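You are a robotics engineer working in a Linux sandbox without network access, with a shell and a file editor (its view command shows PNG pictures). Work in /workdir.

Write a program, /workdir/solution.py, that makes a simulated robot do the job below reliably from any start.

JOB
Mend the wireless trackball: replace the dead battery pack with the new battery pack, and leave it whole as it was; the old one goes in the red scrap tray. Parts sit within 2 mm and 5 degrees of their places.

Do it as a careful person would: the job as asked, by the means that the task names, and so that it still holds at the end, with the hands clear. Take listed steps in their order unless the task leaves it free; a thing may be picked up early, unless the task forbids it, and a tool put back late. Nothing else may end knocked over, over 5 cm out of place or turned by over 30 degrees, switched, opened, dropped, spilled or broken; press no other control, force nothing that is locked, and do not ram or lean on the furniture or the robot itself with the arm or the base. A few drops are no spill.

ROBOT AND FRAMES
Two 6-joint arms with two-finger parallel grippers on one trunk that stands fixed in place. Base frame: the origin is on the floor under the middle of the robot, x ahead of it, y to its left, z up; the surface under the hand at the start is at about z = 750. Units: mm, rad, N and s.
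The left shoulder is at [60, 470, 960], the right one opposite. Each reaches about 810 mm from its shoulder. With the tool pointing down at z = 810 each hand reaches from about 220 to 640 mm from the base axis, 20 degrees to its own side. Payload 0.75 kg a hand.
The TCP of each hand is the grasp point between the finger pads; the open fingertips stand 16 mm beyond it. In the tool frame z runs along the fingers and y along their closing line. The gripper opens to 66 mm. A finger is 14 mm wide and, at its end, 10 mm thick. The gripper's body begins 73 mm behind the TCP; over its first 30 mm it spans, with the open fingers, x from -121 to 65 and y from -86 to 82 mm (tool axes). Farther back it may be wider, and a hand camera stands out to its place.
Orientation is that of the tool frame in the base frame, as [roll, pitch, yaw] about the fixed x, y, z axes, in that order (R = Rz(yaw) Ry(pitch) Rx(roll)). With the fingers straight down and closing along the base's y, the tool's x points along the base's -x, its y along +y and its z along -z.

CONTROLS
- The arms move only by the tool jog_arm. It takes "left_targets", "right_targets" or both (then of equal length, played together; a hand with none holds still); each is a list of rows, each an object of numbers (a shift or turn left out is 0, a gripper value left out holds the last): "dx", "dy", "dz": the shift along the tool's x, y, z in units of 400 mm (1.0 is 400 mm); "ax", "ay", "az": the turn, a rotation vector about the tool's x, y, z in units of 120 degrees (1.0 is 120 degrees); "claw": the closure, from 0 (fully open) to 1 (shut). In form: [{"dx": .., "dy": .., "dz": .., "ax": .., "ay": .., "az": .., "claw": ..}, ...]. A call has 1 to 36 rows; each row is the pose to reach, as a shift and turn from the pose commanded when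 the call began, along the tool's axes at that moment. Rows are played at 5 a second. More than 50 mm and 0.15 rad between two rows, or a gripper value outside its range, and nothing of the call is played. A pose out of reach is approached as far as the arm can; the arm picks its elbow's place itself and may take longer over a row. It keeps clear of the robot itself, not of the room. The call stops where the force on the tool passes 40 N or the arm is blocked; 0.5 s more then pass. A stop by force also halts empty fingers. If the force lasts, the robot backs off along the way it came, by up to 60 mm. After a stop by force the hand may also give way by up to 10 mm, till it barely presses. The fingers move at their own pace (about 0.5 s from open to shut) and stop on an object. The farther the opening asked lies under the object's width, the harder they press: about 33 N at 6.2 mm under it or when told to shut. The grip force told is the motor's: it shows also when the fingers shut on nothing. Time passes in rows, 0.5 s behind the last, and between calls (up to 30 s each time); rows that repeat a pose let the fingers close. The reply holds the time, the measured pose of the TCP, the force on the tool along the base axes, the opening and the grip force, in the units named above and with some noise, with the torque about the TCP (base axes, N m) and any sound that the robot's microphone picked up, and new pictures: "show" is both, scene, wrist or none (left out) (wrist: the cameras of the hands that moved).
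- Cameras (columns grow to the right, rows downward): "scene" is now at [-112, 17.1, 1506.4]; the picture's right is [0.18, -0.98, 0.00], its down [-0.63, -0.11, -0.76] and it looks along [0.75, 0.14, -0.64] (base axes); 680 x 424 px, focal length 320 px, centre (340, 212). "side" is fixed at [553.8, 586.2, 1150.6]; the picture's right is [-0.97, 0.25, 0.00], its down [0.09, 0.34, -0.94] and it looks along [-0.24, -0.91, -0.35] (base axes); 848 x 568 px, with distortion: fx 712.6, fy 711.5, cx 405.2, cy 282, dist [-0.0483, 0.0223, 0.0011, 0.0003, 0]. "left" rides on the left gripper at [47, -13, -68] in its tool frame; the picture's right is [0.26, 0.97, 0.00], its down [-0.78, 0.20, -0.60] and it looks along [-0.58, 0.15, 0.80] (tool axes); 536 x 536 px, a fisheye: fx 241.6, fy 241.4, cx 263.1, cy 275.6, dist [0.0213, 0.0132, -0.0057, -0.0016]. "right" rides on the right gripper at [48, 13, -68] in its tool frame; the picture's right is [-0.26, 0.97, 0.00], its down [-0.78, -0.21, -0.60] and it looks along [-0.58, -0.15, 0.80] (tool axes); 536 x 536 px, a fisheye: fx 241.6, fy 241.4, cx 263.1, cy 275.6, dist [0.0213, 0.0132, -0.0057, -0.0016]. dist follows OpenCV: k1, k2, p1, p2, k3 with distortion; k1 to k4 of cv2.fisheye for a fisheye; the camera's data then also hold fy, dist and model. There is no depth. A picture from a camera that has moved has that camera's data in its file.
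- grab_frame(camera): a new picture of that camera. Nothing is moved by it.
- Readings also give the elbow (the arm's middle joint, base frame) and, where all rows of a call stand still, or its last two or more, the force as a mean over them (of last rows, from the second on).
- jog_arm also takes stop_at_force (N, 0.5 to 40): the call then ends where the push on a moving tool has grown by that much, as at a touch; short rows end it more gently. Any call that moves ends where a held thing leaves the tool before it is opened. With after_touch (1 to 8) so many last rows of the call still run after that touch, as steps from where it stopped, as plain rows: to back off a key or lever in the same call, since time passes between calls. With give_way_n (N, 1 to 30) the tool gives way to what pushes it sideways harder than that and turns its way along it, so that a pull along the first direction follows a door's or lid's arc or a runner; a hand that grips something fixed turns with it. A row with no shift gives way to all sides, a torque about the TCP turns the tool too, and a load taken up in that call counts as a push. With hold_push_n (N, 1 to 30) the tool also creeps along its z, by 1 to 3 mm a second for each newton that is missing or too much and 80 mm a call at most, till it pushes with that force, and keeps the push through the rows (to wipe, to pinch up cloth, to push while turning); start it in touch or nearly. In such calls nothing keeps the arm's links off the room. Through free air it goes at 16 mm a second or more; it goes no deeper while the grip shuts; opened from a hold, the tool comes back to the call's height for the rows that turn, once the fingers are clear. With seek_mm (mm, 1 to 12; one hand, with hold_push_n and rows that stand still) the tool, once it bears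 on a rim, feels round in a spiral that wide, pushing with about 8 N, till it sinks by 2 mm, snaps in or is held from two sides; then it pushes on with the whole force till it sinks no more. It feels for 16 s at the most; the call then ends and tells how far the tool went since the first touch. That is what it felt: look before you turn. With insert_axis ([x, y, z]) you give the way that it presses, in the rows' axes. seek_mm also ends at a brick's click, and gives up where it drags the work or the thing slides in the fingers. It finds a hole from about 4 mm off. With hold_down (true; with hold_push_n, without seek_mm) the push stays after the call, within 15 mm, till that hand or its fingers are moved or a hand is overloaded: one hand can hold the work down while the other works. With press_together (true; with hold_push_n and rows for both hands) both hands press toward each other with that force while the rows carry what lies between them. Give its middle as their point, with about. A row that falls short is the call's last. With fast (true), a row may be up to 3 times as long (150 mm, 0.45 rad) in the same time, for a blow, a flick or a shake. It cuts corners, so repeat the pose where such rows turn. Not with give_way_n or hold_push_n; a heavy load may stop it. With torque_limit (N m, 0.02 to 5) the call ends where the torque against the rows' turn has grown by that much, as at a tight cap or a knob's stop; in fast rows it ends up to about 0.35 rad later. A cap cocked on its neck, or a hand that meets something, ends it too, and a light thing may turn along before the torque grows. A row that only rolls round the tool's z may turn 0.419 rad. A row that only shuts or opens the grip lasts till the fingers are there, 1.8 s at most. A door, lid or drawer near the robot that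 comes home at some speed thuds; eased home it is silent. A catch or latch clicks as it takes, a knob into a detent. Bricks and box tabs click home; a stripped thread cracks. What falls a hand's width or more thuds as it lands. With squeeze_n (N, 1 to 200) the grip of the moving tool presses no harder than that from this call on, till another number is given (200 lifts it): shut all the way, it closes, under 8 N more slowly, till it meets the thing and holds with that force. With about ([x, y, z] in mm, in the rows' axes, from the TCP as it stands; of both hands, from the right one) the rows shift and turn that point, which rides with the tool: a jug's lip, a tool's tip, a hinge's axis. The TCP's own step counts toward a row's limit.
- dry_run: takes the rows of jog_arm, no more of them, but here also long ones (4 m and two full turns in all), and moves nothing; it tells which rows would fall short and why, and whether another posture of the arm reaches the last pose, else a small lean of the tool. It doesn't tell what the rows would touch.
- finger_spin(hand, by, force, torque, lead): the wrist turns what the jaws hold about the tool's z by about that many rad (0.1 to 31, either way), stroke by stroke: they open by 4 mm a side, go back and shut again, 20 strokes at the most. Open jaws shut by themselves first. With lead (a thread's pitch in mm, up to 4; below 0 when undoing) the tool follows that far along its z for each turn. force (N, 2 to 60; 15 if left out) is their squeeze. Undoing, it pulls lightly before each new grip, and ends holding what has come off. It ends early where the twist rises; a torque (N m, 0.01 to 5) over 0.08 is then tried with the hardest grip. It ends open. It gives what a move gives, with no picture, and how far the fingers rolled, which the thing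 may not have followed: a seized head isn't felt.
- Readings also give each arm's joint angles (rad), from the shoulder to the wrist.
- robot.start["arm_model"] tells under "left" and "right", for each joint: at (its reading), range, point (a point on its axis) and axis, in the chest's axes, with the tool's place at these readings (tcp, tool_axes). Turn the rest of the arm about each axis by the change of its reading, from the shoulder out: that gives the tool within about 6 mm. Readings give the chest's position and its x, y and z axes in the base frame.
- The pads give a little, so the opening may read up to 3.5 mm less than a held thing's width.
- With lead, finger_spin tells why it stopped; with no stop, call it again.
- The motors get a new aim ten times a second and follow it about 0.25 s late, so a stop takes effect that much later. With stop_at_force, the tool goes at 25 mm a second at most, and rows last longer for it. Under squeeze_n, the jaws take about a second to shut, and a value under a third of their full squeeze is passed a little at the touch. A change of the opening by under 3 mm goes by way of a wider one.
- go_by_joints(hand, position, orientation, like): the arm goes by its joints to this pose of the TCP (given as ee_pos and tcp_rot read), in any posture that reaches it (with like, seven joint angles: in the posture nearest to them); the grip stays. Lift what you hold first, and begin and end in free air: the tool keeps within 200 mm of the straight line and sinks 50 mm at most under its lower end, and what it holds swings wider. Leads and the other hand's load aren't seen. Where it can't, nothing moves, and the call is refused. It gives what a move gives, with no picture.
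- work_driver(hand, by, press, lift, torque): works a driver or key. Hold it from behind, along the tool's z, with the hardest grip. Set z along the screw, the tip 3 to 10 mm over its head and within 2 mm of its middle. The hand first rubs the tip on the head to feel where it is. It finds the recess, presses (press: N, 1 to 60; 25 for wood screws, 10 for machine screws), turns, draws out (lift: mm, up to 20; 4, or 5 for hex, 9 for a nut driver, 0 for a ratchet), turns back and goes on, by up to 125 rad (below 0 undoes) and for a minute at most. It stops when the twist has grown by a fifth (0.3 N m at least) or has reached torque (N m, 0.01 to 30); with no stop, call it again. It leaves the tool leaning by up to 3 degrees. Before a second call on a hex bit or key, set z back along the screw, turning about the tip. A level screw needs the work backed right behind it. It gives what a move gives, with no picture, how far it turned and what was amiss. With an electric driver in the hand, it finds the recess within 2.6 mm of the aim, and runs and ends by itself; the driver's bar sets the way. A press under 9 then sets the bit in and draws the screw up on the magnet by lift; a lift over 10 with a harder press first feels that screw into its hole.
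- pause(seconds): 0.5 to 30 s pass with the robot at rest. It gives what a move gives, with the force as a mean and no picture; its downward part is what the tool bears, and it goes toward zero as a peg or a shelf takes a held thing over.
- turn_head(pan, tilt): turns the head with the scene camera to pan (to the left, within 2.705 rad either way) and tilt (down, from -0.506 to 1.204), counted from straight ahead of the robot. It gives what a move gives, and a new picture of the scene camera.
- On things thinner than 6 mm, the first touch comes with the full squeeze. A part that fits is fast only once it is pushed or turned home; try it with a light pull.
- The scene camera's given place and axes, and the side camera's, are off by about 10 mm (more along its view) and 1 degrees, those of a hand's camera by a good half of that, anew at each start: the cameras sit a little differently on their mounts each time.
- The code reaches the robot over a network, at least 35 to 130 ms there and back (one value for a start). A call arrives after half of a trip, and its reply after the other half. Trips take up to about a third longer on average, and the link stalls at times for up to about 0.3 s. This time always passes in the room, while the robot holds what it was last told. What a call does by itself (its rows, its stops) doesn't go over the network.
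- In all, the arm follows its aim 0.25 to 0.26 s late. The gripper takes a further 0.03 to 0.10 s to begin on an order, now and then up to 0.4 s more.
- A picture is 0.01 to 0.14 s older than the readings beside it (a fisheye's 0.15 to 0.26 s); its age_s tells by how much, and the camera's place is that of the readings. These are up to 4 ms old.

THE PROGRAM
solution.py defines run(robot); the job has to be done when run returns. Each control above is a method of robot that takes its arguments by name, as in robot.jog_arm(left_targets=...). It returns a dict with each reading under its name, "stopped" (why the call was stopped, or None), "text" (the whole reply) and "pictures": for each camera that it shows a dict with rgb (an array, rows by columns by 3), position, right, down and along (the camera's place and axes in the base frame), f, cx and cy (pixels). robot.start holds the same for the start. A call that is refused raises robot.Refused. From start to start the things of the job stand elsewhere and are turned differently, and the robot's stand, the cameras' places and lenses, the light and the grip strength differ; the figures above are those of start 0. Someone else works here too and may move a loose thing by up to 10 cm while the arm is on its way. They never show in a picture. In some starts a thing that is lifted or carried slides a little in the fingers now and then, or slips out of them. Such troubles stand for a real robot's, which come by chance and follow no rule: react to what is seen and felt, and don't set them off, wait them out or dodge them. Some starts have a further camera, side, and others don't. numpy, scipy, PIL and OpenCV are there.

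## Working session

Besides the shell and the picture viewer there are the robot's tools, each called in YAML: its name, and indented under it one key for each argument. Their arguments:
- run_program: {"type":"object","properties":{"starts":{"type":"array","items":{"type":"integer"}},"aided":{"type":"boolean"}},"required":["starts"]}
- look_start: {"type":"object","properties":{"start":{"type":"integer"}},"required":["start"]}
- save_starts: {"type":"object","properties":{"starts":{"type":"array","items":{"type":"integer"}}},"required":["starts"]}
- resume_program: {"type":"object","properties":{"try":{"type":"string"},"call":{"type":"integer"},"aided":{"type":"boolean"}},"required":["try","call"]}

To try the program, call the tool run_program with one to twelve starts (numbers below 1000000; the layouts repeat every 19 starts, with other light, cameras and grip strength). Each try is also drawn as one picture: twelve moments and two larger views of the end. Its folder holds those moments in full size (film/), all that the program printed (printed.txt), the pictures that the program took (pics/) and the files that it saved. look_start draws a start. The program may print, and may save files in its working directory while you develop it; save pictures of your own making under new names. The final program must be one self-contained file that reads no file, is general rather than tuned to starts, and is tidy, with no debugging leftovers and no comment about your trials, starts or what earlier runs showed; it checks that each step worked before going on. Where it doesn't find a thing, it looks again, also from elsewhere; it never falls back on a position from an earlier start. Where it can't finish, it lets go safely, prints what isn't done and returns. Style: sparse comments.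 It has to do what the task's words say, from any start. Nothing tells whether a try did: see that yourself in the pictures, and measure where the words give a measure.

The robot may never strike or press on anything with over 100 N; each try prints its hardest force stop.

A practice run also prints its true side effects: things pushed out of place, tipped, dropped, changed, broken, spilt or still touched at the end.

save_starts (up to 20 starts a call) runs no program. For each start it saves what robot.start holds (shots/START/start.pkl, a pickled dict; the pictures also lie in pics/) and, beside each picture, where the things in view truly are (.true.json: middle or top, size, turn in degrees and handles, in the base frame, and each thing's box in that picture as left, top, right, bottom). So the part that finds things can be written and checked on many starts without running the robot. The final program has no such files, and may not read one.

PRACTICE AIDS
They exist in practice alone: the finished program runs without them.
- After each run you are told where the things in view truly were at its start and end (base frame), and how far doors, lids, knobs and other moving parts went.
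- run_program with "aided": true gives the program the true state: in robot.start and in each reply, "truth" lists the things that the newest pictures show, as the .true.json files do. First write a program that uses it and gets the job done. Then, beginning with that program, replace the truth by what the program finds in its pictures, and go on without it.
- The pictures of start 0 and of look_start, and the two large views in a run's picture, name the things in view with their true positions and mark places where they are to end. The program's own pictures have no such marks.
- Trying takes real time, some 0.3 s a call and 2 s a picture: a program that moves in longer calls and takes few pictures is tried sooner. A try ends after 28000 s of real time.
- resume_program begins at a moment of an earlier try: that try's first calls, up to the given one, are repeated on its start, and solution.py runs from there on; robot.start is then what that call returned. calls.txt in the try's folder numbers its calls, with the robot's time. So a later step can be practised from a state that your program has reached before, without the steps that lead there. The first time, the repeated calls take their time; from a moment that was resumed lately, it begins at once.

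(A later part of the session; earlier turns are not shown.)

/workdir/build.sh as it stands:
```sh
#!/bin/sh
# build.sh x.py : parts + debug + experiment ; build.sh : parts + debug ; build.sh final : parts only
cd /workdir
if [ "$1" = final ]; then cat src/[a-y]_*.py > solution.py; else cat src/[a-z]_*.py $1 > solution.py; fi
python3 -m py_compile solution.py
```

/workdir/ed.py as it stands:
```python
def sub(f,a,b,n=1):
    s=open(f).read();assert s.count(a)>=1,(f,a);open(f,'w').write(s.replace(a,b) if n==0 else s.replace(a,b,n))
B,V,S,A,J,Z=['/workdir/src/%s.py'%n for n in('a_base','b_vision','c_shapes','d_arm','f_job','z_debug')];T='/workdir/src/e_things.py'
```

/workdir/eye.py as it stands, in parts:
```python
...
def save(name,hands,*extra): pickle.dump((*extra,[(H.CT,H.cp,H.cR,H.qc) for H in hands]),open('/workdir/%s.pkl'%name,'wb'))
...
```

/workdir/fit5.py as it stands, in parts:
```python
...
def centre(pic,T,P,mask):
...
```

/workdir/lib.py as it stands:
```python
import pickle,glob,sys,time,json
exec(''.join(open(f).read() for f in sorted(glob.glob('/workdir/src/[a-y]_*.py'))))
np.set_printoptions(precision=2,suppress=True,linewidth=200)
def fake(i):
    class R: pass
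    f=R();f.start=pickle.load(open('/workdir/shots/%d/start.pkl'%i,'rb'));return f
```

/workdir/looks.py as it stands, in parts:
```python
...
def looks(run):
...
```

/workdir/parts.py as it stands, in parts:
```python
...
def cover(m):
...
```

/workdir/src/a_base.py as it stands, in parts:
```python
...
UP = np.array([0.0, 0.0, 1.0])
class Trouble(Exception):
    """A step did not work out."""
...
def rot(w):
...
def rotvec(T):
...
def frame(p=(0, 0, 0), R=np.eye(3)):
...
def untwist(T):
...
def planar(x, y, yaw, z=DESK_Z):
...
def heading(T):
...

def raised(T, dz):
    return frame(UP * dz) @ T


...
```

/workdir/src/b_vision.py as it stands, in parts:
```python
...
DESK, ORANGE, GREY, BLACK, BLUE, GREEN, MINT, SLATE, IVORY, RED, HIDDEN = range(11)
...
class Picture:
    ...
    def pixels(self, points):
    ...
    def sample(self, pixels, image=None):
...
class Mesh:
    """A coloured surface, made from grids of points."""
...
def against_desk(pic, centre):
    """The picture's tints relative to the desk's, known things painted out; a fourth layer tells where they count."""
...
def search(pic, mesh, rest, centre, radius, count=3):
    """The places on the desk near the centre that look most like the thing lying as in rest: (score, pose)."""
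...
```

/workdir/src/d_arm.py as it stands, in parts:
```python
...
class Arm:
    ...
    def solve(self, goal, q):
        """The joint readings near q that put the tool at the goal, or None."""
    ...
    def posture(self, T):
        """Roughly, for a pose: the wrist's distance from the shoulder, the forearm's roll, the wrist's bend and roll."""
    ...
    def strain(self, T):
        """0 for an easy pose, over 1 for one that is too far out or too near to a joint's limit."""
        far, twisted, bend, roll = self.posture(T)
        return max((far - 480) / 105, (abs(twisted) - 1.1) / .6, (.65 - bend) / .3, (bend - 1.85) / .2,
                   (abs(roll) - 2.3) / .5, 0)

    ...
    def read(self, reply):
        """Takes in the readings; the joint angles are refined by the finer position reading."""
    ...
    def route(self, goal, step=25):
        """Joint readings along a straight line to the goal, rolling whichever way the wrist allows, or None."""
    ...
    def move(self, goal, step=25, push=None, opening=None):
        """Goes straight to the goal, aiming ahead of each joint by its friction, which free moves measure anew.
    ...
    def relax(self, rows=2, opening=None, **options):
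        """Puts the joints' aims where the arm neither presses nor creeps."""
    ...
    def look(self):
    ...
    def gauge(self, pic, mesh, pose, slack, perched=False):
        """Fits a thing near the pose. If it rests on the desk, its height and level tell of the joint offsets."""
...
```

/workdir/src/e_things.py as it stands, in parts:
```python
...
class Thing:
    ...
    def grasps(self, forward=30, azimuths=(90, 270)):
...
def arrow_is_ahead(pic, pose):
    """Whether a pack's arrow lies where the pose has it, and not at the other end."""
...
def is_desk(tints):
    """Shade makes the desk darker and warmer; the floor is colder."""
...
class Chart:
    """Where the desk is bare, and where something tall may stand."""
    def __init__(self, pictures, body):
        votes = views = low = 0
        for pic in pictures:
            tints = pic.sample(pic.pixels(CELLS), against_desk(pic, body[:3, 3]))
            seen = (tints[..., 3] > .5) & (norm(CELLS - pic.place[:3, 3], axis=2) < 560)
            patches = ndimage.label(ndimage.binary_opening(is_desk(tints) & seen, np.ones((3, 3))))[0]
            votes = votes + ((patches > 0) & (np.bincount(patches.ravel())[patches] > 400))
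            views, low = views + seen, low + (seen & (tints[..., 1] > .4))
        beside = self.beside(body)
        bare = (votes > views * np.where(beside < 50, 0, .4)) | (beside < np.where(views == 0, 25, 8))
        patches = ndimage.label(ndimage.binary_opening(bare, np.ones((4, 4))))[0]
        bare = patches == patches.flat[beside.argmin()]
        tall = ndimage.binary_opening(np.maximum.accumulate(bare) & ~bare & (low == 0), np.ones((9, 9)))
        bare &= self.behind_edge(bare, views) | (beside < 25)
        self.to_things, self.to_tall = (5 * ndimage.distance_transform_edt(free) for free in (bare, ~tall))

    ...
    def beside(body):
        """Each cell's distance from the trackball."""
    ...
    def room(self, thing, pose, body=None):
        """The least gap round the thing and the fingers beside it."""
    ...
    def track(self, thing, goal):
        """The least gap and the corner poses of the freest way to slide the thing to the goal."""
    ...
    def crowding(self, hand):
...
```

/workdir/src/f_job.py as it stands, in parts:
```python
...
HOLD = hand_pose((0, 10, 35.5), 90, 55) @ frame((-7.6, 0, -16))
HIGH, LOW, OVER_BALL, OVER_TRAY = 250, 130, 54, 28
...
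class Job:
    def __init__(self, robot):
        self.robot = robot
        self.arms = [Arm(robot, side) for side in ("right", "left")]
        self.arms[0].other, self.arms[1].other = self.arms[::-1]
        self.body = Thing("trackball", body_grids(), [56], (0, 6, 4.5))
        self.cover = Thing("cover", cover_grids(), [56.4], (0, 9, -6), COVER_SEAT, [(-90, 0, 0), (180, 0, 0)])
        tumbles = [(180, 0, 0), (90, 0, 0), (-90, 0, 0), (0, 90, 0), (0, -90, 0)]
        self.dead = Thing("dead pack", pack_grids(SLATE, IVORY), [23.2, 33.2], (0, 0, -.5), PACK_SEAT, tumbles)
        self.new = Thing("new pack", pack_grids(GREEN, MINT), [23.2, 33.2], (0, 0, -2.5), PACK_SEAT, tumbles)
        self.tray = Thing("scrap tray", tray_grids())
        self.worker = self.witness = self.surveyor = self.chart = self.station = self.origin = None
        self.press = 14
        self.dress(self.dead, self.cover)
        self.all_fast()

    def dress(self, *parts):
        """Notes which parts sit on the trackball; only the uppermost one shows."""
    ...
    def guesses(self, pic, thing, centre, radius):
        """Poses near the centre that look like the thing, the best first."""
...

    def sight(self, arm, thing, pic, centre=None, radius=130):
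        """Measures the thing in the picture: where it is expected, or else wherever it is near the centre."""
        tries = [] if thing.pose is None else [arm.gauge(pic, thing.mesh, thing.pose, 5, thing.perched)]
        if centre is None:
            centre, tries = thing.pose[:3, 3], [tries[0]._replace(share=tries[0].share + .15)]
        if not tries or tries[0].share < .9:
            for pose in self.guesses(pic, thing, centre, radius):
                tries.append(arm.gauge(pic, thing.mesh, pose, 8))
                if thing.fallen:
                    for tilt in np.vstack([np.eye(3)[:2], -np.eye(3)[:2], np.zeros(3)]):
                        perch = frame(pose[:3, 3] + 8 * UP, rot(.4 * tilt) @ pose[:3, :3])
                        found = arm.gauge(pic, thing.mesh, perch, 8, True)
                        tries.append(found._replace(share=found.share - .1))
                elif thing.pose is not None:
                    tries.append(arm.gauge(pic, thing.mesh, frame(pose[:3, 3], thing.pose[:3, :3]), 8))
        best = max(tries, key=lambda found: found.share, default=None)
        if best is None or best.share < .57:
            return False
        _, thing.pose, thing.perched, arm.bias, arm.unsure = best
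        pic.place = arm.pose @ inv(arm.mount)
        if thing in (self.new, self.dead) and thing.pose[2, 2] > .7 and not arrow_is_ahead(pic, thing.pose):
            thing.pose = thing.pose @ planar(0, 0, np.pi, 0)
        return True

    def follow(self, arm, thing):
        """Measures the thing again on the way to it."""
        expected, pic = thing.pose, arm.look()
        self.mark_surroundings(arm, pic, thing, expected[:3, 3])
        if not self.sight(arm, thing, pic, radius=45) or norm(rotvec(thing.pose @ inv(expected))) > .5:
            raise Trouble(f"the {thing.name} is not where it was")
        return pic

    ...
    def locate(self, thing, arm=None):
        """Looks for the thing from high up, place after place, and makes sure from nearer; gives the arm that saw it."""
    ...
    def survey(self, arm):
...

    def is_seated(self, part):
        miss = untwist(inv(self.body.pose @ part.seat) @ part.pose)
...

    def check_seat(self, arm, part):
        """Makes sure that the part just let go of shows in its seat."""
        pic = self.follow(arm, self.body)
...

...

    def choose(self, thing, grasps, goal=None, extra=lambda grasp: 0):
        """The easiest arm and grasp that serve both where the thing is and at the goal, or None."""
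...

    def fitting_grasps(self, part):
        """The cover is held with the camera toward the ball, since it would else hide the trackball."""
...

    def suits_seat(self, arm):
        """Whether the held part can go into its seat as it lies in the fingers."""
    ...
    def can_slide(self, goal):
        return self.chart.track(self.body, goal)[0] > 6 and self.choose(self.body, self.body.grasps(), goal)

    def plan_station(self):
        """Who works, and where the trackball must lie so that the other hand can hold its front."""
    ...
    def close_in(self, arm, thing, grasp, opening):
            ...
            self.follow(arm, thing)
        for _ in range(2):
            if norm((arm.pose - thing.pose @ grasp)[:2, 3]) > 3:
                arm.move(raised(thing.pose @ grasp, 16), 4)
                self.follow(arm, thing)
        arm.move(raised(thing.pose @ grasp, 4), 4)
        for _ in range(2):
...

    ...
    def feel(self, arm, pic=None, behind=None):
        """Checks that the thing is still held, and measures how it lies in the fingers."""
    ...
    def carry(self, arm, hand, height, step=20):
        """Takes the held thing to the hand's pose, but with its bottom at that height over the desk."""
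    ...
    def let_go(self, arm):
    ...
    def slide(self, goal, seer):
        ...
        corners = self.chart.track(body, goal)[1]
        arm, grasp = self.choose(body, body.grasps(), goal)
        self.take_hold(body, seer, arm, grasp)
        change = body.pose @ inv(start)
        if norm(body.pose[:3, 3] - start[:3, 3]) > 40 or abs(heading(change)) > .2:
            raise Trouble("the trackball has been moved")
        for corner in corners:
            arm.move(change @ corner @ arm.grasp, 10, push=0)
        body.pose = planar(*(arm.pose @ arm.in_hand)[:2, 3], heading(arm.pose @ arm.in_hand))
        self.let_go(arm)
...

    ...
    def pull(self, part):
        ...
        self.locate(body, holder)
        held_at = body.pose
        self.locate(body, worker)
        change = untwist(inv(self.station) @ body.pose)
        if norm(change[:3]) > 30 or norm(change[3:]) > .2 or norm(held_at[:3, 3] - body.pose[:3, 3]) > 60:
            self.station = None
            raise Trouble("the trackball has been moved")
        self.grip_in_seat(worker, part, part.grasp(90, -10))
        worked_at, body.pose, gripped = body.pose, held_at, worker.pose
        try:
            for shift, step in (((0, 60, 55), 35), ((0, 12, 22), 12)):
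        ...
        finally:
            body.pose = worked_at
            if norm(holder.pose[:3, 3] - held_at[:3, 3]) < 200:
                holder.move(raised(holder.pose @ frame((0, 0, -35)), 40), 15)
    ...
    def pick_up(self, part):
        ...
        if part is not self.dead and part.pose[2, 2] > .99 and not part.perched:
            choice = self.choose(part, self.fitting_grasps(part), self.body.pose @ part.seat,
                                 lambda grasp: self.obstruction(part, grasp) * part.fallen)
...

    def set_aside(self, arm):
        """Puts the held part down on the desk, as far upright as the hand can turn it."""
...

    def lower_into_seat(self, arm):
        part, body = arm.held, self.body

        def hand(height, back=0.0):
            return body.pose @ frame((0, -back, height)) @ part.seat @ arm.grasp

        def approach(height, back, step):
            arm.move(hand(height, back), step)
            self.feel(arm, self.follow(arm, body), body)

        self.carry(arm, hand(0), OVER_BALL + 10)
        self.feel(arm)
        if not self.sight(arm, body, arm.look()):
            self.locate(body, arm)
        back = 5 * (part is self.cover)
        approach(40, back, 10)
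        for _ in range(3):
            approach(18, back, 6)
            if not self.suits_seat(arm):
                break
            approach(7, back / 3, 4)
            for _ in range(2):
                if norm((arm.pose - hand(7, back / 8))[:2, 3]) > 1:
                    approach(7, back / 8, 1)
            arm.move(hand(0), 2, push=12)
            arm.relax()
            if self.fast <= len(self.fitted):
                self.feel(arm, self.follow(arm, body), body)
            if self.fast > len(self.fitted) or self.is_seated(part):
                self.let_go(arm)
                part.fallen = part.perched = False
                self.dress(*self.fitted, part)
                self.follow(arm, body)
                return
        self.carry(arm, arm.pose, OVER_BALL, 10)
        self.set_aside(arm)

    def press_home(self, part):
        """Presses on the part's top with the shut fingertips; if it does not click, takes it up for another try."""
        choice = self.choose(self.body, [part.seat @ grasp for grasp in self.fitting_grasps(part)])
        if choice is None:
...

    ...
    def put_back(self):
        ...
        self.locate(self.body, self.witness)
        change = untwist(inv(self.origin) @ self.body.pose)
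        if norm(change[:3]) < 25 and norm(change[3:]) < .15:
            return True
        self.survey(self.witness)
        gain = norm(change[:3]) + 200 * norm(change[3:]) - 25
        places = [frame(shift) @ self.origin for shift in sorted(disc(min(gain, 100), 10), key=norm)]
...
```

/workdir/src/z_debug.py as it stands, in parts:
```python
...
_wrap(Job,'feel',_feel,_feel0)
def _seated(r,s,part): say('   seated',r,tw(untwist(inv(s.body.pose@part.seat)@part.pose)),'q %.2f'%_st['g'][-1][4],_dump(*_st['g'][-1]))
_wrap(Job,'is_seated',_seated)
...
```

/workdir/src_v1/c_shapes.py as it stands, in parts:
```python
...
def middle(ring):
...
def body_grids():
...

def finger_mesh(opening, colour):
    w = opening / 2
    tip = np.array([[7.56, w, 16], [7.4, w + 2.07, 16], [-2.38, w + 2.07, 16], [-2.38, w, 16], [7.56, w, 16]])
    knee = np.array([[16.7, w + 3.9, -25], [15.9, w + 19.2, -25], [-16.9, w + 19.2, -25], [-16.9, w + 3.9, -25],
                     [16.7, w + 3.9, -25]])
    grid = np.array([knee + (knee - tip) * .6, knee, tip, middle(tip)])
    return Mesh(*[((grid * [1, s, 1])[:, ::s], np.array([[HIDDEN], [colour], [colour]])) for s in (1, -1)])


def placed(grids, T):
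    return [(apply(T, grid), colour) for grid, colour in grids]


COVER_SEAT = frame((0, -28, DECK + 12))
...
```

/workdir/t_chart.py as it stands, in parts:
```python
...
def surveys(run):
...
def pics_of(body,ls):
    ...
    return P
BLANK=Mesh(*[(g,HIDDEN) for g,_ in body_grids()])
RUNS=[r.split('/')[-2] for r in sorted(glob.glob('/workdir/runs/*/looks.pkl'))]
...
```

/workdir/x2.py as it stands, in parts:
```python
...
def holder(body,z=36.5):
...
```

View /workdir/v/a.png

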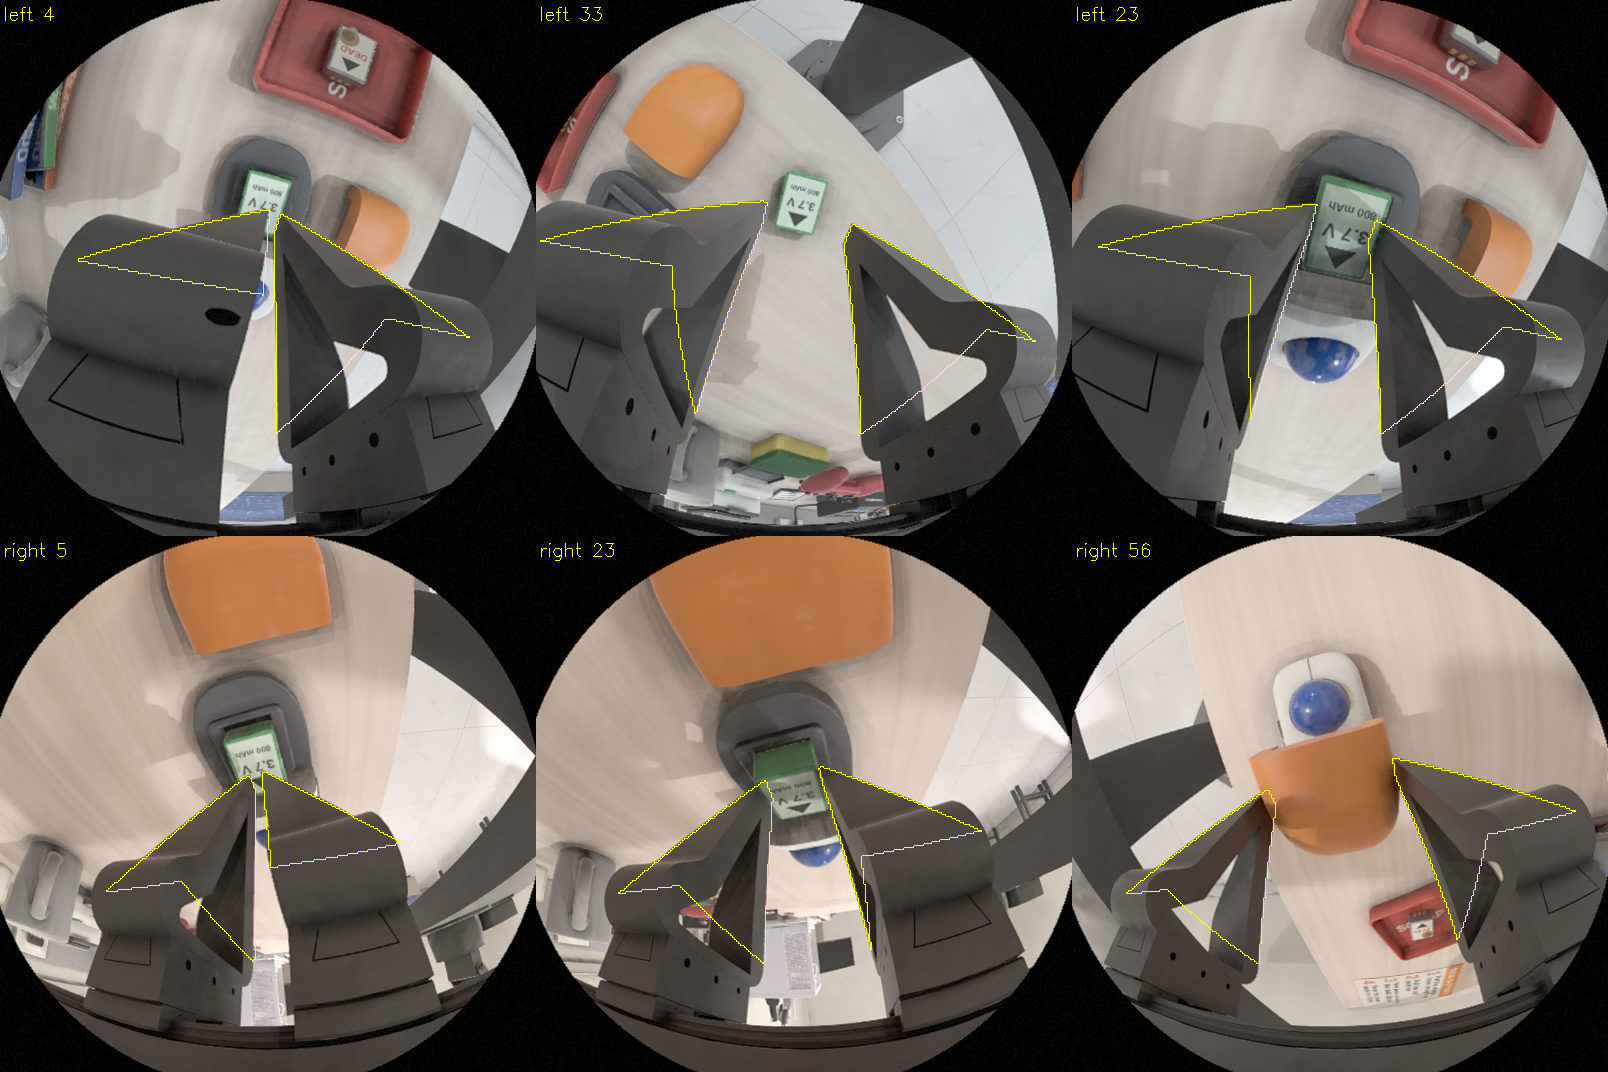

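```bash
cd /workdir; cat > /tmp/e1.py <<'EOF'
from ed import *
s=open(S).read()
a=s.index("def finger_mesh"); b=s.index("def placed(")
s=s[:a]+'''def finger_mesh(opening, colour):
    def ring(z, front, back, inner, outer):
        corners = np.array([[front, inner], [front - .04 * (outer - inner), outer], [back, outer], [back, inner]])
        return np.c_[corners + [0, opening / 2], np.full(4, z)][[0, 1, 2, 3, 0]]

    rings = [ring(-95, 27, -27, 8, 42), ring(-44, 25, -25, 6, 36), ring(-25, 16.7, -16.9, 3.9, 19.2),
             ring(16, 7.56, -2.38, 0, 2.07)]
    grid = np.array([*rings, middle(rings[-1])])
    colours = np.array([[HIDDEN], [HIDDEN], [colour], [colour]])
    return Mesh(*[((grid * [1, s, 1])[:, ::s], colours) for s in (1, -1)])


'''+s[b:]
open(S,'w').write(s)

s=open(J).read()
a=s.index("    def sight(self"); b=s.index("    def follow(self")
s=s[:a]+'''    def sight(self, arm, thing, pic, centre=None, radius=130):
        """Measures the thing in the picture: where it is expected, or else wherever it is near the centre."""
        def merit(found):
            expected = thing.pose is not None and is_near(found.pose, thing.pose, 30, .25)
            return found.share + .2 * expected - .1 * found.perched

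        tries = [] if thing.pose is None else [arm.gauge(pic, thing.mesh, thing.pose, 5, thing.perched)]
        if not tries or merit(tries[0]) < .95:
            for pose in self.guesses(pic, thing, thing.pose[:3, 3] if centre is None else centre, radius):
                tries.append(arm.gauge(pic, thing.mesh, pose, 8))
                if thing.fallen:
                    for tilt in np.vstack([np.eye(3)[:2], -np.eye(3)[:2], np.zeros(3)]):
                        perch = frame(pose[:3, 3] + 8 * UP, rot(.4 * tilt) @ pose[:3, :3])
                        tries.append(arm.gauge(pic, thing.mesh, perch, 8, True))
                elif thing.pose is not None:
                    tries.append(arm.gauge(pic, thing.mesh, frame(pose[:3, 3], thing.pose[:3, :3]), 8))
        if not tries or max(map(merit, tries)) < .66:
            return False
        _, thing.pose, thing.perched, arm.bias, arm.unsure = max(tries, key=merit)
        pic.place = arm.pose @ inv(arm.mount)
        if thing in (self.new, self.dead) and thing.pose[2, 2] > .7 and not arrow_is_ahead(pic, thing.pose):
            thing.pose = thing.pose @ planar(0, 0, np.pi, 0)
        if thing is self.body:
            self.views[arm] = thing.pose
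        return True

'''+s[b:]
a=s.index("    def is_seated(self"); b=s.index("    def check_seat(self")
s=s[:a]+'''    def misfit(self, part):
        return untwist(inv(self.body.pose @ part.seat) @ part.pose)

    def is_seated(self, part, slack=3.5):
        miss = self.misfit(part)
        return norm(miss[:2]) < slack and abs(miss[2]) < 5 and norm(miss[3:]) < slack / 14

'''+s[b:]
a=s.index("    def choose(self"); b=s.index("    def fitting_grasps(self")
s=s[:a]+'''    def choose(self, thing, grasps, goals=(), extra=lambda grasp: 0):
        """The easiest arm and grasp that serve both where the thing is and at the goals, or None."""
        options, poses = [], [thing.pose, *goals]
        for arm in self.arms:
            for grasp in grasps:
                hands = [pose @ grasp for pose in poses]
                strains = np.array([arm.strain(hand) for hand in hands])
                roll = arm.posture(hands[-1])[3] - arm.posture(hands[0])[3]
                long_way = abs(roll - heading(poses[-1] @ inv(poses[0]))) > np.pi
                if strains.max() < 1 and not (long_way and thing is self.body):
                    cost = 2 * np.mean(strains ** 2 + [self.chart.crowding(hand) for hand in hands])
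                    cost += 8 * (1 + hands[0][2, 2]) + norm(untwist(inv(arm.pose) @ hands[0]) / np.repeat([1500, 15], 3))
                    options.append((cost + extra(grasp), arm, grasp))
        return min(options, key=lambda option: option[0])[1:] if options else None

'''+s[b:]
a=s.index("    def lower_into_seat(self"); b=s.index("    def press_home(self")
s=s[:a]+'''    def lower_into_seat(self, arm):
        """Lines the held part up over its seat and presses it in; after a miss it aims off the other way."""
        part, body, offset = arm.held, self.body, np.zeros(3)

        def hand(height, back=0.0):
            return body.pose @ frame(offset + (0, -back, height)) @ part.seat @ arm.grasp

        def approach(height, back, step):
            arm.move(hand(height, back), step)
            self.feel(arm, self.follow(arm, body), body)

        body.pose = self.views.get(arm, body.pose)
        self.carry(arm, hand(0), OVER_BALL + 10)
        self.feel(arm)
        if not self.sight(arm, body, arm.look()):
            self.locate(body, arm)
        back = 5 * (part is self.cover)
        approach(40, back, 10)
        for slack in (1.7, 2, 2.5, 3.5):
            approach(18, back, 6)
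            if not self.suits_seat(arm):
                break
            approach(7, back / 3, 4)
            for _ in range(2):
                if norm((arm.pose - hand(7, back / 8))[:2, 3]) > 1:
                    approach(7, back / 8, 1)
            arm.move(hand(0), 2, push=12)
            arm.relax()
            if self.fast <= len(self.fitted):
                self.feel(arm, self.follow(arm, body), body)
            if self.fast > len(self.fitted) or self.is_seated(part, slack):
                self.let_go(arm)
                part.fallen = part.perched = False
                self.dress(*self.fitted, part)
                self.follow(arm, body)
                return
            offset[:2] -= .6 * np.clip(self.misfit(part)[:2], -2.5, 2.5)
        self.carry(arm, arm.pose, OVER_BALL, 10)
        self.set_aside(arm)

'''+s[b:]
open(J,'w').write(s)
sub(J,"        self.press = 14\n","        self.press, self.views = 14, {}\n")
sub(J,'''        return self.chart.track(self.body, goal)[0] > 6 and self.choose(self.body, self.body.grasps(), goal)''','''        gap, corners = self.chart.track(self.body, goal)
        return gap > 6 and self.choose(self.body, self.body.grasps(), corners)''')
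sub(J,"self.choose(body, body.grasps(), goal)","self.choose(body, body.grasps(), corners)")
sub(J,"self.fitting_grasps(part), self.body.pose @ part.seat,","self.fitting_grasps(part), [self.body.pose @ part.seat],")
sub(J,'''        change = body.pose @ inv(start)
        if norm(body.pose[:3, 3] - start[:3, 3]) > 40 or abs(heading(change)) > .2:
            raise Trouble("the trackball has been moved")
        for corner in corners:
            arm.move(change @ corner @ arm.grasp, 10, push=0)
''','''        if not is_near(body.pose, start, 40, .2):
            raise Trouble("the trackball has been moved")
        self.views.clear()
        for corner in corners:
            arm.move(body.pose @ inv(start) @ corner @ arm.grasp, 10, push=0)
''')
sub(J,'''        held_at = body.pose
        self.locate(body, worker)
        change = untwist(inv(self.station) @ body.pose)
        if norm(change[:3]) > 30 or norm(change[3:]) > .2 or norm(held_at[:3, 3] - body.pose[:3, 3]) > 60:
''','''        self.locate(body, worker)
        if not (is_near(body.pose, self.station, 30, .2) and is_near(body.pose, self.views[holder], 60, .3)):
''')
sub(J,"        worked_at, body.pose, gripped = body.pose, held_at, worker.pose\n","        body.pose, gripped = self.views[holder], worker.pose\n")
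sub(J,'''            body.pose = worked_at
            if norm(holder.pose[:3, 3] - held_at[:3, 3]) < 200:''','''            body.pose = self.views[worker]
            if norm((holder.pose - body.pose)[:3, 3]) < 200:''')
sub(J,'''        for _ in range(2):
            arm.move(thing.pose @ grasp, 2, push=0)
            if abs((arm.pose - thing.pose @ grasp)[2, 3]) < 1.5:
                break
''','''        for _ in range(2):
            arm.move(thing.pose @ grasp, 2, push=0)
            if (arm.pose - thing.pose @ grasp)[2, 3] < 1.5:
                break
''')
sub(J,'''        change = untwist(inv(self.origin) @ self.body.pose)
        if norm(change[:3]) < 25 and norm(change[3:]) < .15:
            return True
        self.survey(self.witness)
''','''        if is_near(self.body.pose, self.origin, 25, .15):
            return True
        self.survey(self.witness)
        change = untwist(inv(self.origin) @ self.body.pose)
''')
sub(B,'''def raised(T, dz):''','''def is_near(A, B, distance, angle):
    return norm((A - B)[:3, 3]) < distance and norm(rotvec(A @ inv(B))) < angle


def raised(T, dz):''')
sub(Z,"def _seated(r,s,part):","def _seated(r,s,part,*a):")
EOF
python3 - <<'EOF'
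import sys; sys.path.insert(0,'/workdir'); exec(open('/tmp/e1.py').read())
EOF
python3 t_mask.py; python3 - <<'EOF'
from looks import *
for run in ('029_start1','029_start18','029_start4','029_start12'):
    L=looks(run);j=Job(fake(int(run[9:])))
    for a in j.arms:
        l=[l for l in L if l['side']==a.side]
        if l: print(run,a.side,untwist(inv(l[0]['mount'])@a.mount))
EOF
```

```text
029_start1 right [-0.05  0.   -0.18 -0.    0.    0.  ]
029_start1 left [-0.07  0.01 -0.15  0.    0.    0.  ]
029_start18 right [-0.06  0.01 -0.15  0.    0.    0.  ]
029_start18 left [-0.06  0.01 -0.14  0.    0.    0.  ]
029_start4 right [-0.05  0.   -0.21 -0.    0.   -0.  ]
029_start4 left [-0.07 -0.01 -0.13 -0.    0.   -0.  ]
029_start12 right [-0.08 -0.03 -0.08 -0.    0.   -0.  ]
029_start12 left [-0.06 -0.   -0.15 -0.    0.    0.  ]
```

View /workdir/v/a.png

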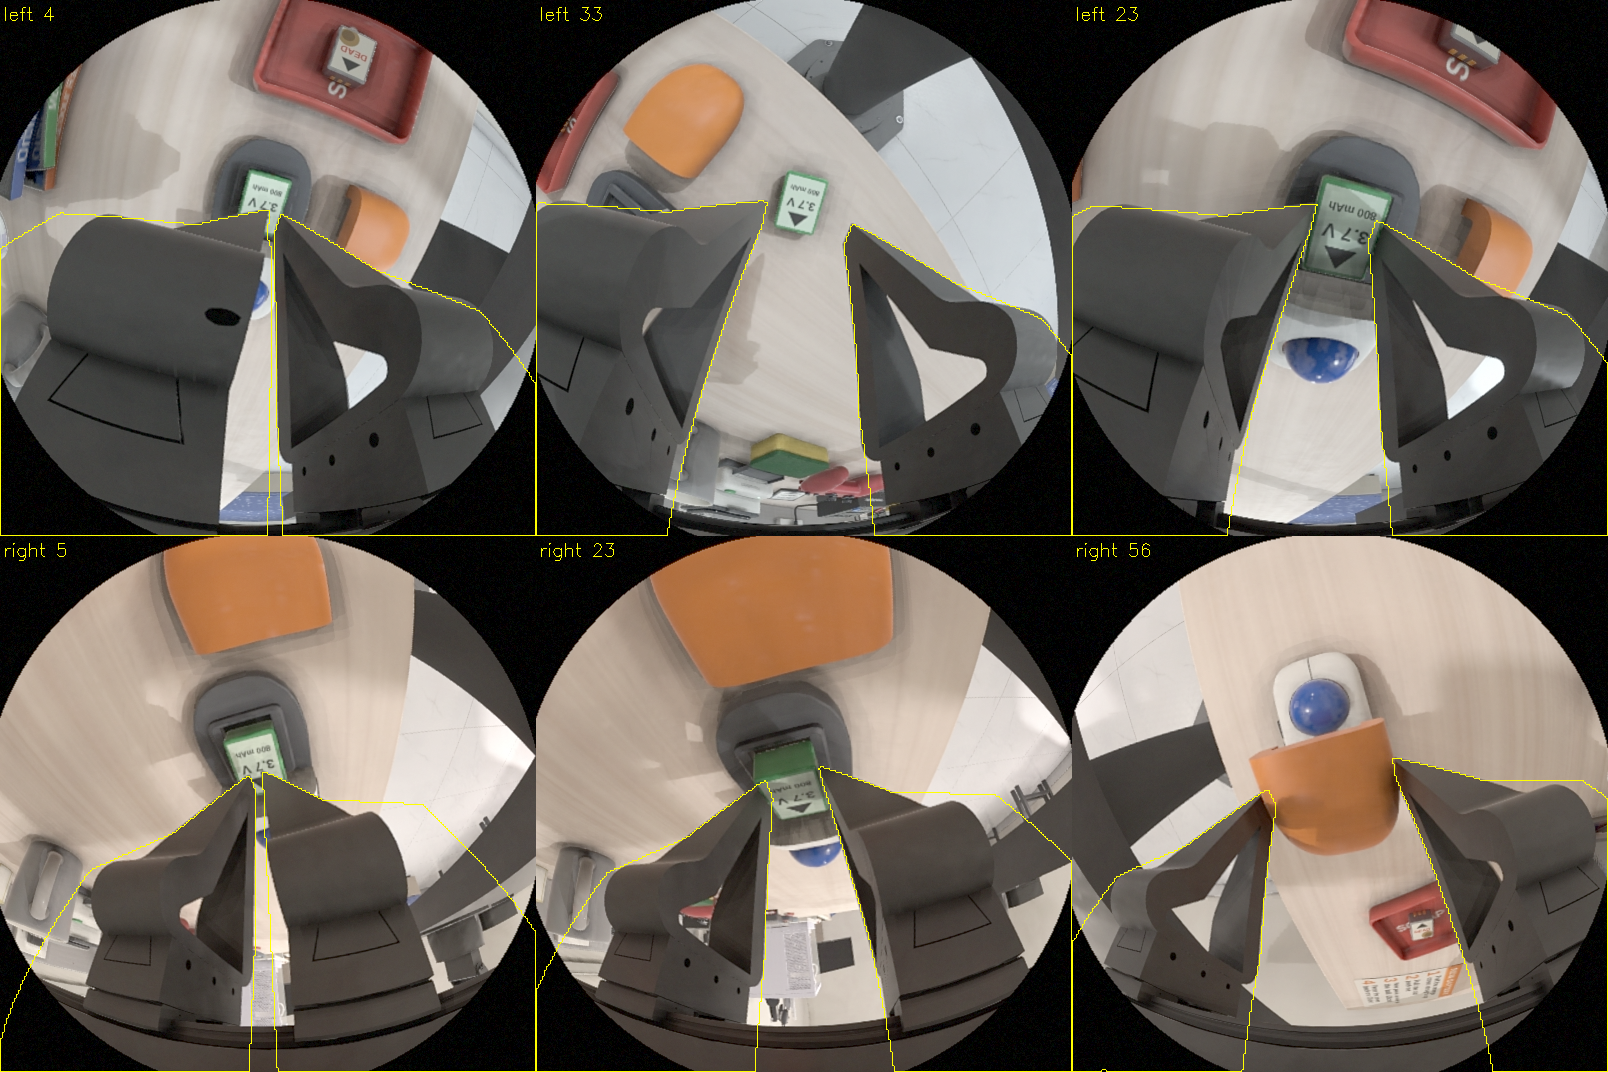

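```bash
cd /workdir; cat > t_back.py <<'EOF'
from t_chart import *
ims=[]
for run in sys.argv[1:]:
    st=int(run.split('start')[1]);j=Job(fake(st%19));S=surveys(run);origin=S[0][1]
    tb=[float(l.split()[0]) for l in open('runs/%s/log.txt'%run) if '== put_back' in l][0]
    t,body,ls=[s for s in S if s[0]>tb][0]
    j.chart=Chart(pics_of(body,ls),body);j.body.pose=body
    for a in j.arms: a.q=a.solve(a.home,a.q)
    gap,c=j.chart.track(j.body,origin)
    print(run,'origin',origin[:2,3],np.degrees(heading(origin)).round(),'now',body[:2,3],np.degrees(heading(body)).round(),'gap',gap,'room',j.chart.room(j.body,origin),j.chart.room(j.body,body),'corner',c[0][:2,3],np.degrees(heading(c[0])).round(),j.choose(j.body,j.body.grasps(),c) is not None,j.choose(j.body,j.body.grasps(),[origin]) is not None)
    s=j.chart;im=np.dstack([255*(s.to_tall==0),np.clip(s.to_things*4+60*(s.to_things>0),0,255),255*(Chart.beside(body)<0)]).astype(np.uint8);im[abs(Chart.beside(origin))<2.5]=255
    ims.append(cv2.resize(im[::-1,::-1],None,fx=2.6,fy=2.6,interpolation=0))
Image.fromarray(np.hstack(ims)).save('v/a.png')
EOF
python3 t_back.py 029_start5 029_start11 028_start0
```

```text
029_start5 origin [474.9 -53.1] -88.0 now [418.7 -43.6] 2.0 gap 0.48444980170522456 room 8.15419592080169 9.97588253205194 corner [418.7 -43.6] -88.0 True True
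029_start11 origin [336.6 -35.4] -57.0 now [342.2 -31.8] 10.0 gap 2.219194451537696 room 5.198433200499765 1.4191944515376775 corner [336.6 -35.4] 10.0 True True
028_start0 origin [ 560.2 -122.2] -62.0 now [ 500.2 -103.5] 17.0 gap 0.1533048782935964 room 0.1533048782935964 9.712844603569323 corner [ 530.2  -112.85] -22.0 True True
```

View /workdir/v/a.png

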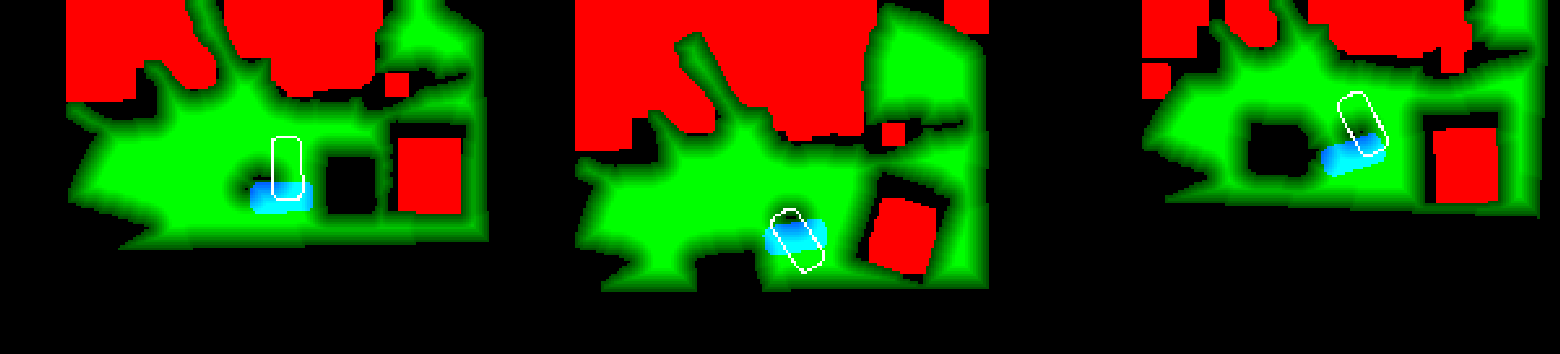

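```bash
cd /workdir; cat > t_back2.py <<'EOF'
from t_chart import *
rows=[]
for run in sys.argv[1:]:
    S=surveys(run)
    tb=[float(l.split()[0]) for l in open('runs/%s/log.txt'%run) if '== put_back' in l][0]
    t,body,ls=[s for s in S if s[0]>tb][0];ims=[]
    g=np.moveaxis(np.mgrid[-100:130:1,-130:130:1,0:1][...,0],0,-1)+body[:3,3]
    for p in pics_of(body,ls):
        u=p.pixels(g);tn=p.sample(u,against_desk(p,body[:3,3]));im=p.sample(u).copy();seen=tn[...,3]>.5
        im[~seen]*=.45;im[seen&~is_desk(tn)]=im[seen&~is_desk(tn)]*.5+[120,0,120];ims.append(im[::-1,::-1])
    rows.append(np.hstack(ims))
Image.fromarray(np.clip(np.vstack(rows),0,255).astype(np.uint8)).resize((1560,345*len(rows))).save('v/a.png')
EOF
python3 t_back2.py 029_start5 029_start11 028_start0
```

```text
(no output)
```

View /workdir/v/a.png

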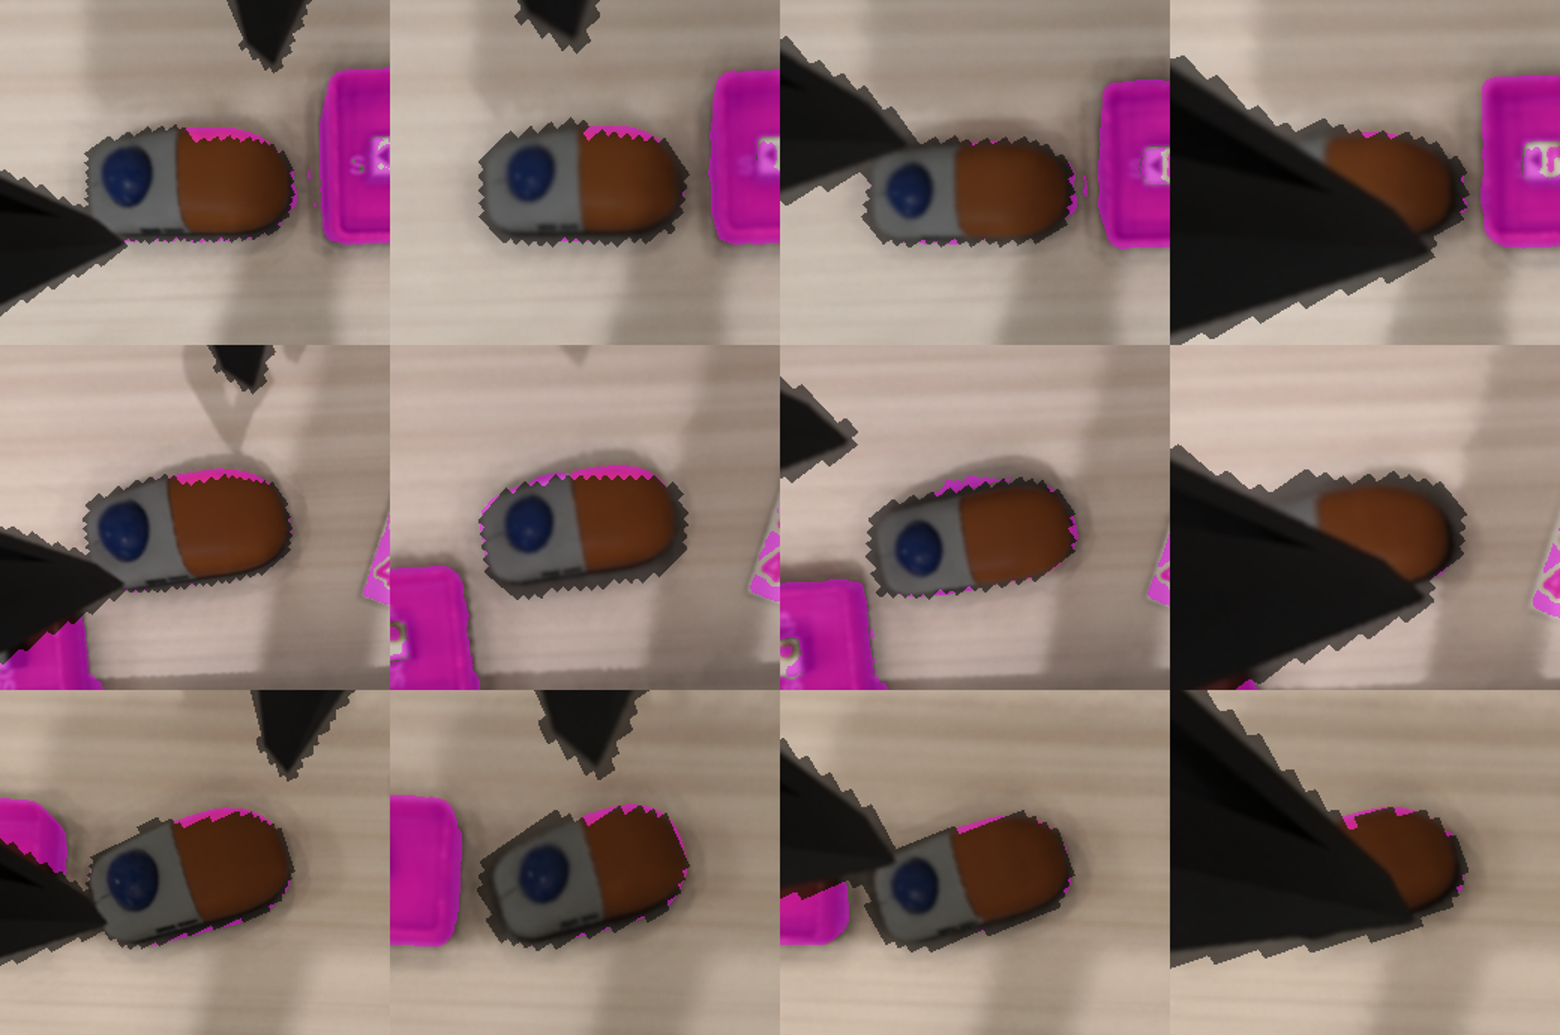

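```bash
cd /workdir; python3 - <<'EOF'
from ed import *
sub(J,'''        self.worker = self.witness =''','''        whole = self.body.grids + placed(self.cover.grids, COVER_SEAT)
        self.body.blank = Mesh(*[(grid * [1.15, 1.07, 1.15], HIDDEN) for grid, _ in whole])
        self.worker = self.witness =''')
sub(T,"np.where(views == 0, 25, 8)","np.where(views == 0, 40, 8)")
sub('t_chart.py',"BLANK=Mesh(*[(g,HIDDEN) for g,_ in body_grids()])","BLANK=Job(fake(0)).body.blank")
EOF
python3 t_back.py 029_start5 029_start11 028_start0; ./build.sh
cat > t_plan.py <<'EOF'
from t_chart import *
for run in sys.argv[1:]:
    st=int(run.split('start')[1]);j=Job(fake(st%19));t,body,ls=surveys(run)[0]
    j.chart=Chart(pics_of(body,ls),body);j.body.pose=body
    m=[re.search(r'sight . scrap tray \[ *([-\d.]+) +([-\d.]+)',l) for l in open('runs/%s/log.txt'%run)];m=[x for x in m if x][1];j.tray.pose=planar(float(m[1]),float(m[2]),0)
    for a in j.arms: a.q=a.solve(a.home,a.q)
    t=time.time();w,p=j.plan_station();h=w.other
    print(run,body[:2,3],np.degrees(heading(body)).round(),'->',w.side,p[:2,3],np.degrees(heading(p)).round(),'%.1fs'%(time.time()-t),'hold',np.array(h.posture(p@HOLD)),np.array(h.posture(p@frame((0,60,55))@HOLD)),h.route(p@frame((0,60,55))@HOLD) is not None)
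EOF
python3 t_plan.py $(cd runs; ls -d 029* 028_start0 028_start13)
```

```text
029_start5 origin [474.9 -53.1] -88.0 now [418.7 -43.6] 2.0 gap 0.38036638050172655 room 3.378594341250741 12.413624046402916 corner [441.18 -47.4 ] -79.0 True True
029_start11 origin [336.6 -35.4] -57.0 now [342.2 -31.8] 10.0 gap 1.8339275005469498 room 1.8339275005469498 1.4191944515376775 corner [339.4 -33.6] -24.0 True True
028_start0 origin [ 560.2 -122.2] -62.0 now [ 500.2 -103.5] 17.0 gap 0.7547386169773591 room 0.7547386169773591 9.159189484199022 corner [ 530.2  -112.85] -22.0 True True
028_start0 [ 560.2 -122.2] -62.0 -> right [ 500.2 -102.2] 15.0 1.1s hold [559.59  -1.14   0.46  -1.41] [506.72  -1.31   0.48  -1.63] True
028_start13 [400.4 -58.5] -102.0 -> right [400.4 -58.5] 0.0 1.2s hold [487.66  -1.5    0.61  -2.  ] [444.94  -1.44   0.68  -2.  ] True
029_start1 [450.5  51.3] -95.0 -> left [410.5  91.3] 180.0 1.3s hold [518.04   1.38   0.6    1.83] [473.95   1.37   0.67   1.88] True
029_start10 [341.6 -53. ] -134.0 -> right [361.6 -53. ] -15.0 1.2s hold [493.85  -1.34   0.82  -2.02] [465.01  -1.26   0.91  -2.01] True
029_start11 [336.6 -35.4] -57.0 -> right [316.6 -75.4] -15.0 2.3s hold [480.18  -1.43   0.74  -2.06] [446.01  -1.34   0.82  -2.04] True
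029_start12 [295.6  82.6] -97.0 -> left [295.6 142.6] -165.0 1.3s hold [521.93   1.33   0.68   1.83] [482.     1.31   0.75   1.88] True
029_start18 [438.5  88.5] -17.0 -> left [398.5 108.5] 180.0 1.6s hold [523.05   1.37   0.57   1.79] [477.24   1.38   0.63   1.86] True
029_start2 [393.3   2.4] -93.0 -> left [413.3 102.4] 180.0 1.5s hold [528.09   1.33   0.6    1.76] [483.55   1.34   0.66   1.84] TrueTraceback (most recent call last):
  File "/workdir/t_plan.py", line 7, in <module>
    t=time.time();w,p=j.plan_station();h=w.other
                      ~~~~~~~~~~~~~~^^
  File "<string>", line 1068, in plan_station
lib.Trouble: there is no room to work on the trackball
```

```bash
cd /workdir; sed -i 's/(abs(twisted) - 1.1) \/ .6/(abs(twisted) - 1.7) \/ .5/' src/d_arm.py; python3 t_plan.py $(cd runs; ls -d 029* 028_start0 028_start13) | cut -c1-130;  python3 t_back.py 029_start5 029_start11 028_start0 >/dev/null; cp v/a.png v/b.png; python3 t_back2.py 029_start5 029_start11; python3 -c "
from PIL import Image
a,b=Image.open('v/a.png'),Image.open('v/b.png');c=Image.new('RGB',(1560,a.height+b.height));c.paste(a);c.paste(b,(0,a.height));c.save('v/a.png')"
```

```text
028_start0 [ 560.2 -122.2] -62.0 -> right [ 500.2 -102.2] 15.0 2.7s hold [559.59  -1.14   0.46  -1.41] [506.72  -1.31   0.48  -1.6
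028_start13 [400.4 -58.5] -102.0 -> right [380.4 -38.5] 0.0 1.6s hold [459.5   -1.62   0.61  -2.14] [416.78  -1.52   0.68  -2.11] 
029_start1 [450.5  51.3] -95.0 -> left [410.5  91.3] 180.0 1.4s hold [518.04   1.38   0.6    1.83] [473.95   1.37   0.67   1.88] T
029_start10 [341.6 -53. ] -134.0 -> right [381.6  27. ] 0.0 1.2s hold [416.27  -1.67   0.69  -2.32] [379.12  -1.51   0.77  -2.23] 
029_start11 [336.6 -35.4] -57.0 -> right [316.6 -35.4] 0.0 1.7s hold [414.89  -1.89   0.57  -2.37] [367.56  -1.74   0.62  -2.28] T
029_start12 [295.6  82.6] -97.0 -> left [295.6  82.6] 180.0 1.6s hold [441.06   1.89   0.48   2.28] [389.66   1.79   0.53   2.23] 
029_start18 [438.5  88.5] -17.0 -> left [398.5 108.5] 180.0 2.5s hold [523.05   1.37   0.57   1.79] [477.24   1.38   0.63   1.86] 
029_start2 [393.3   2.4] -93.0 -> right [353.3   2.4] 0.0 1.6s hold [411.4   -1.77   0.64  -2.35] [369.81  -1.61   0.71  -2.26] TrTraceback (most recent call last):
  File "/workdir/t_plan.py", line 7, in <module>
    t=time.time();w,p=j.plan_station();h=w.other
                      ~~~~~~~~~~~~~~^^
  File "<string>", line 1068, in plan_station
lib.Trouble: there is no room to work on the trackball
```

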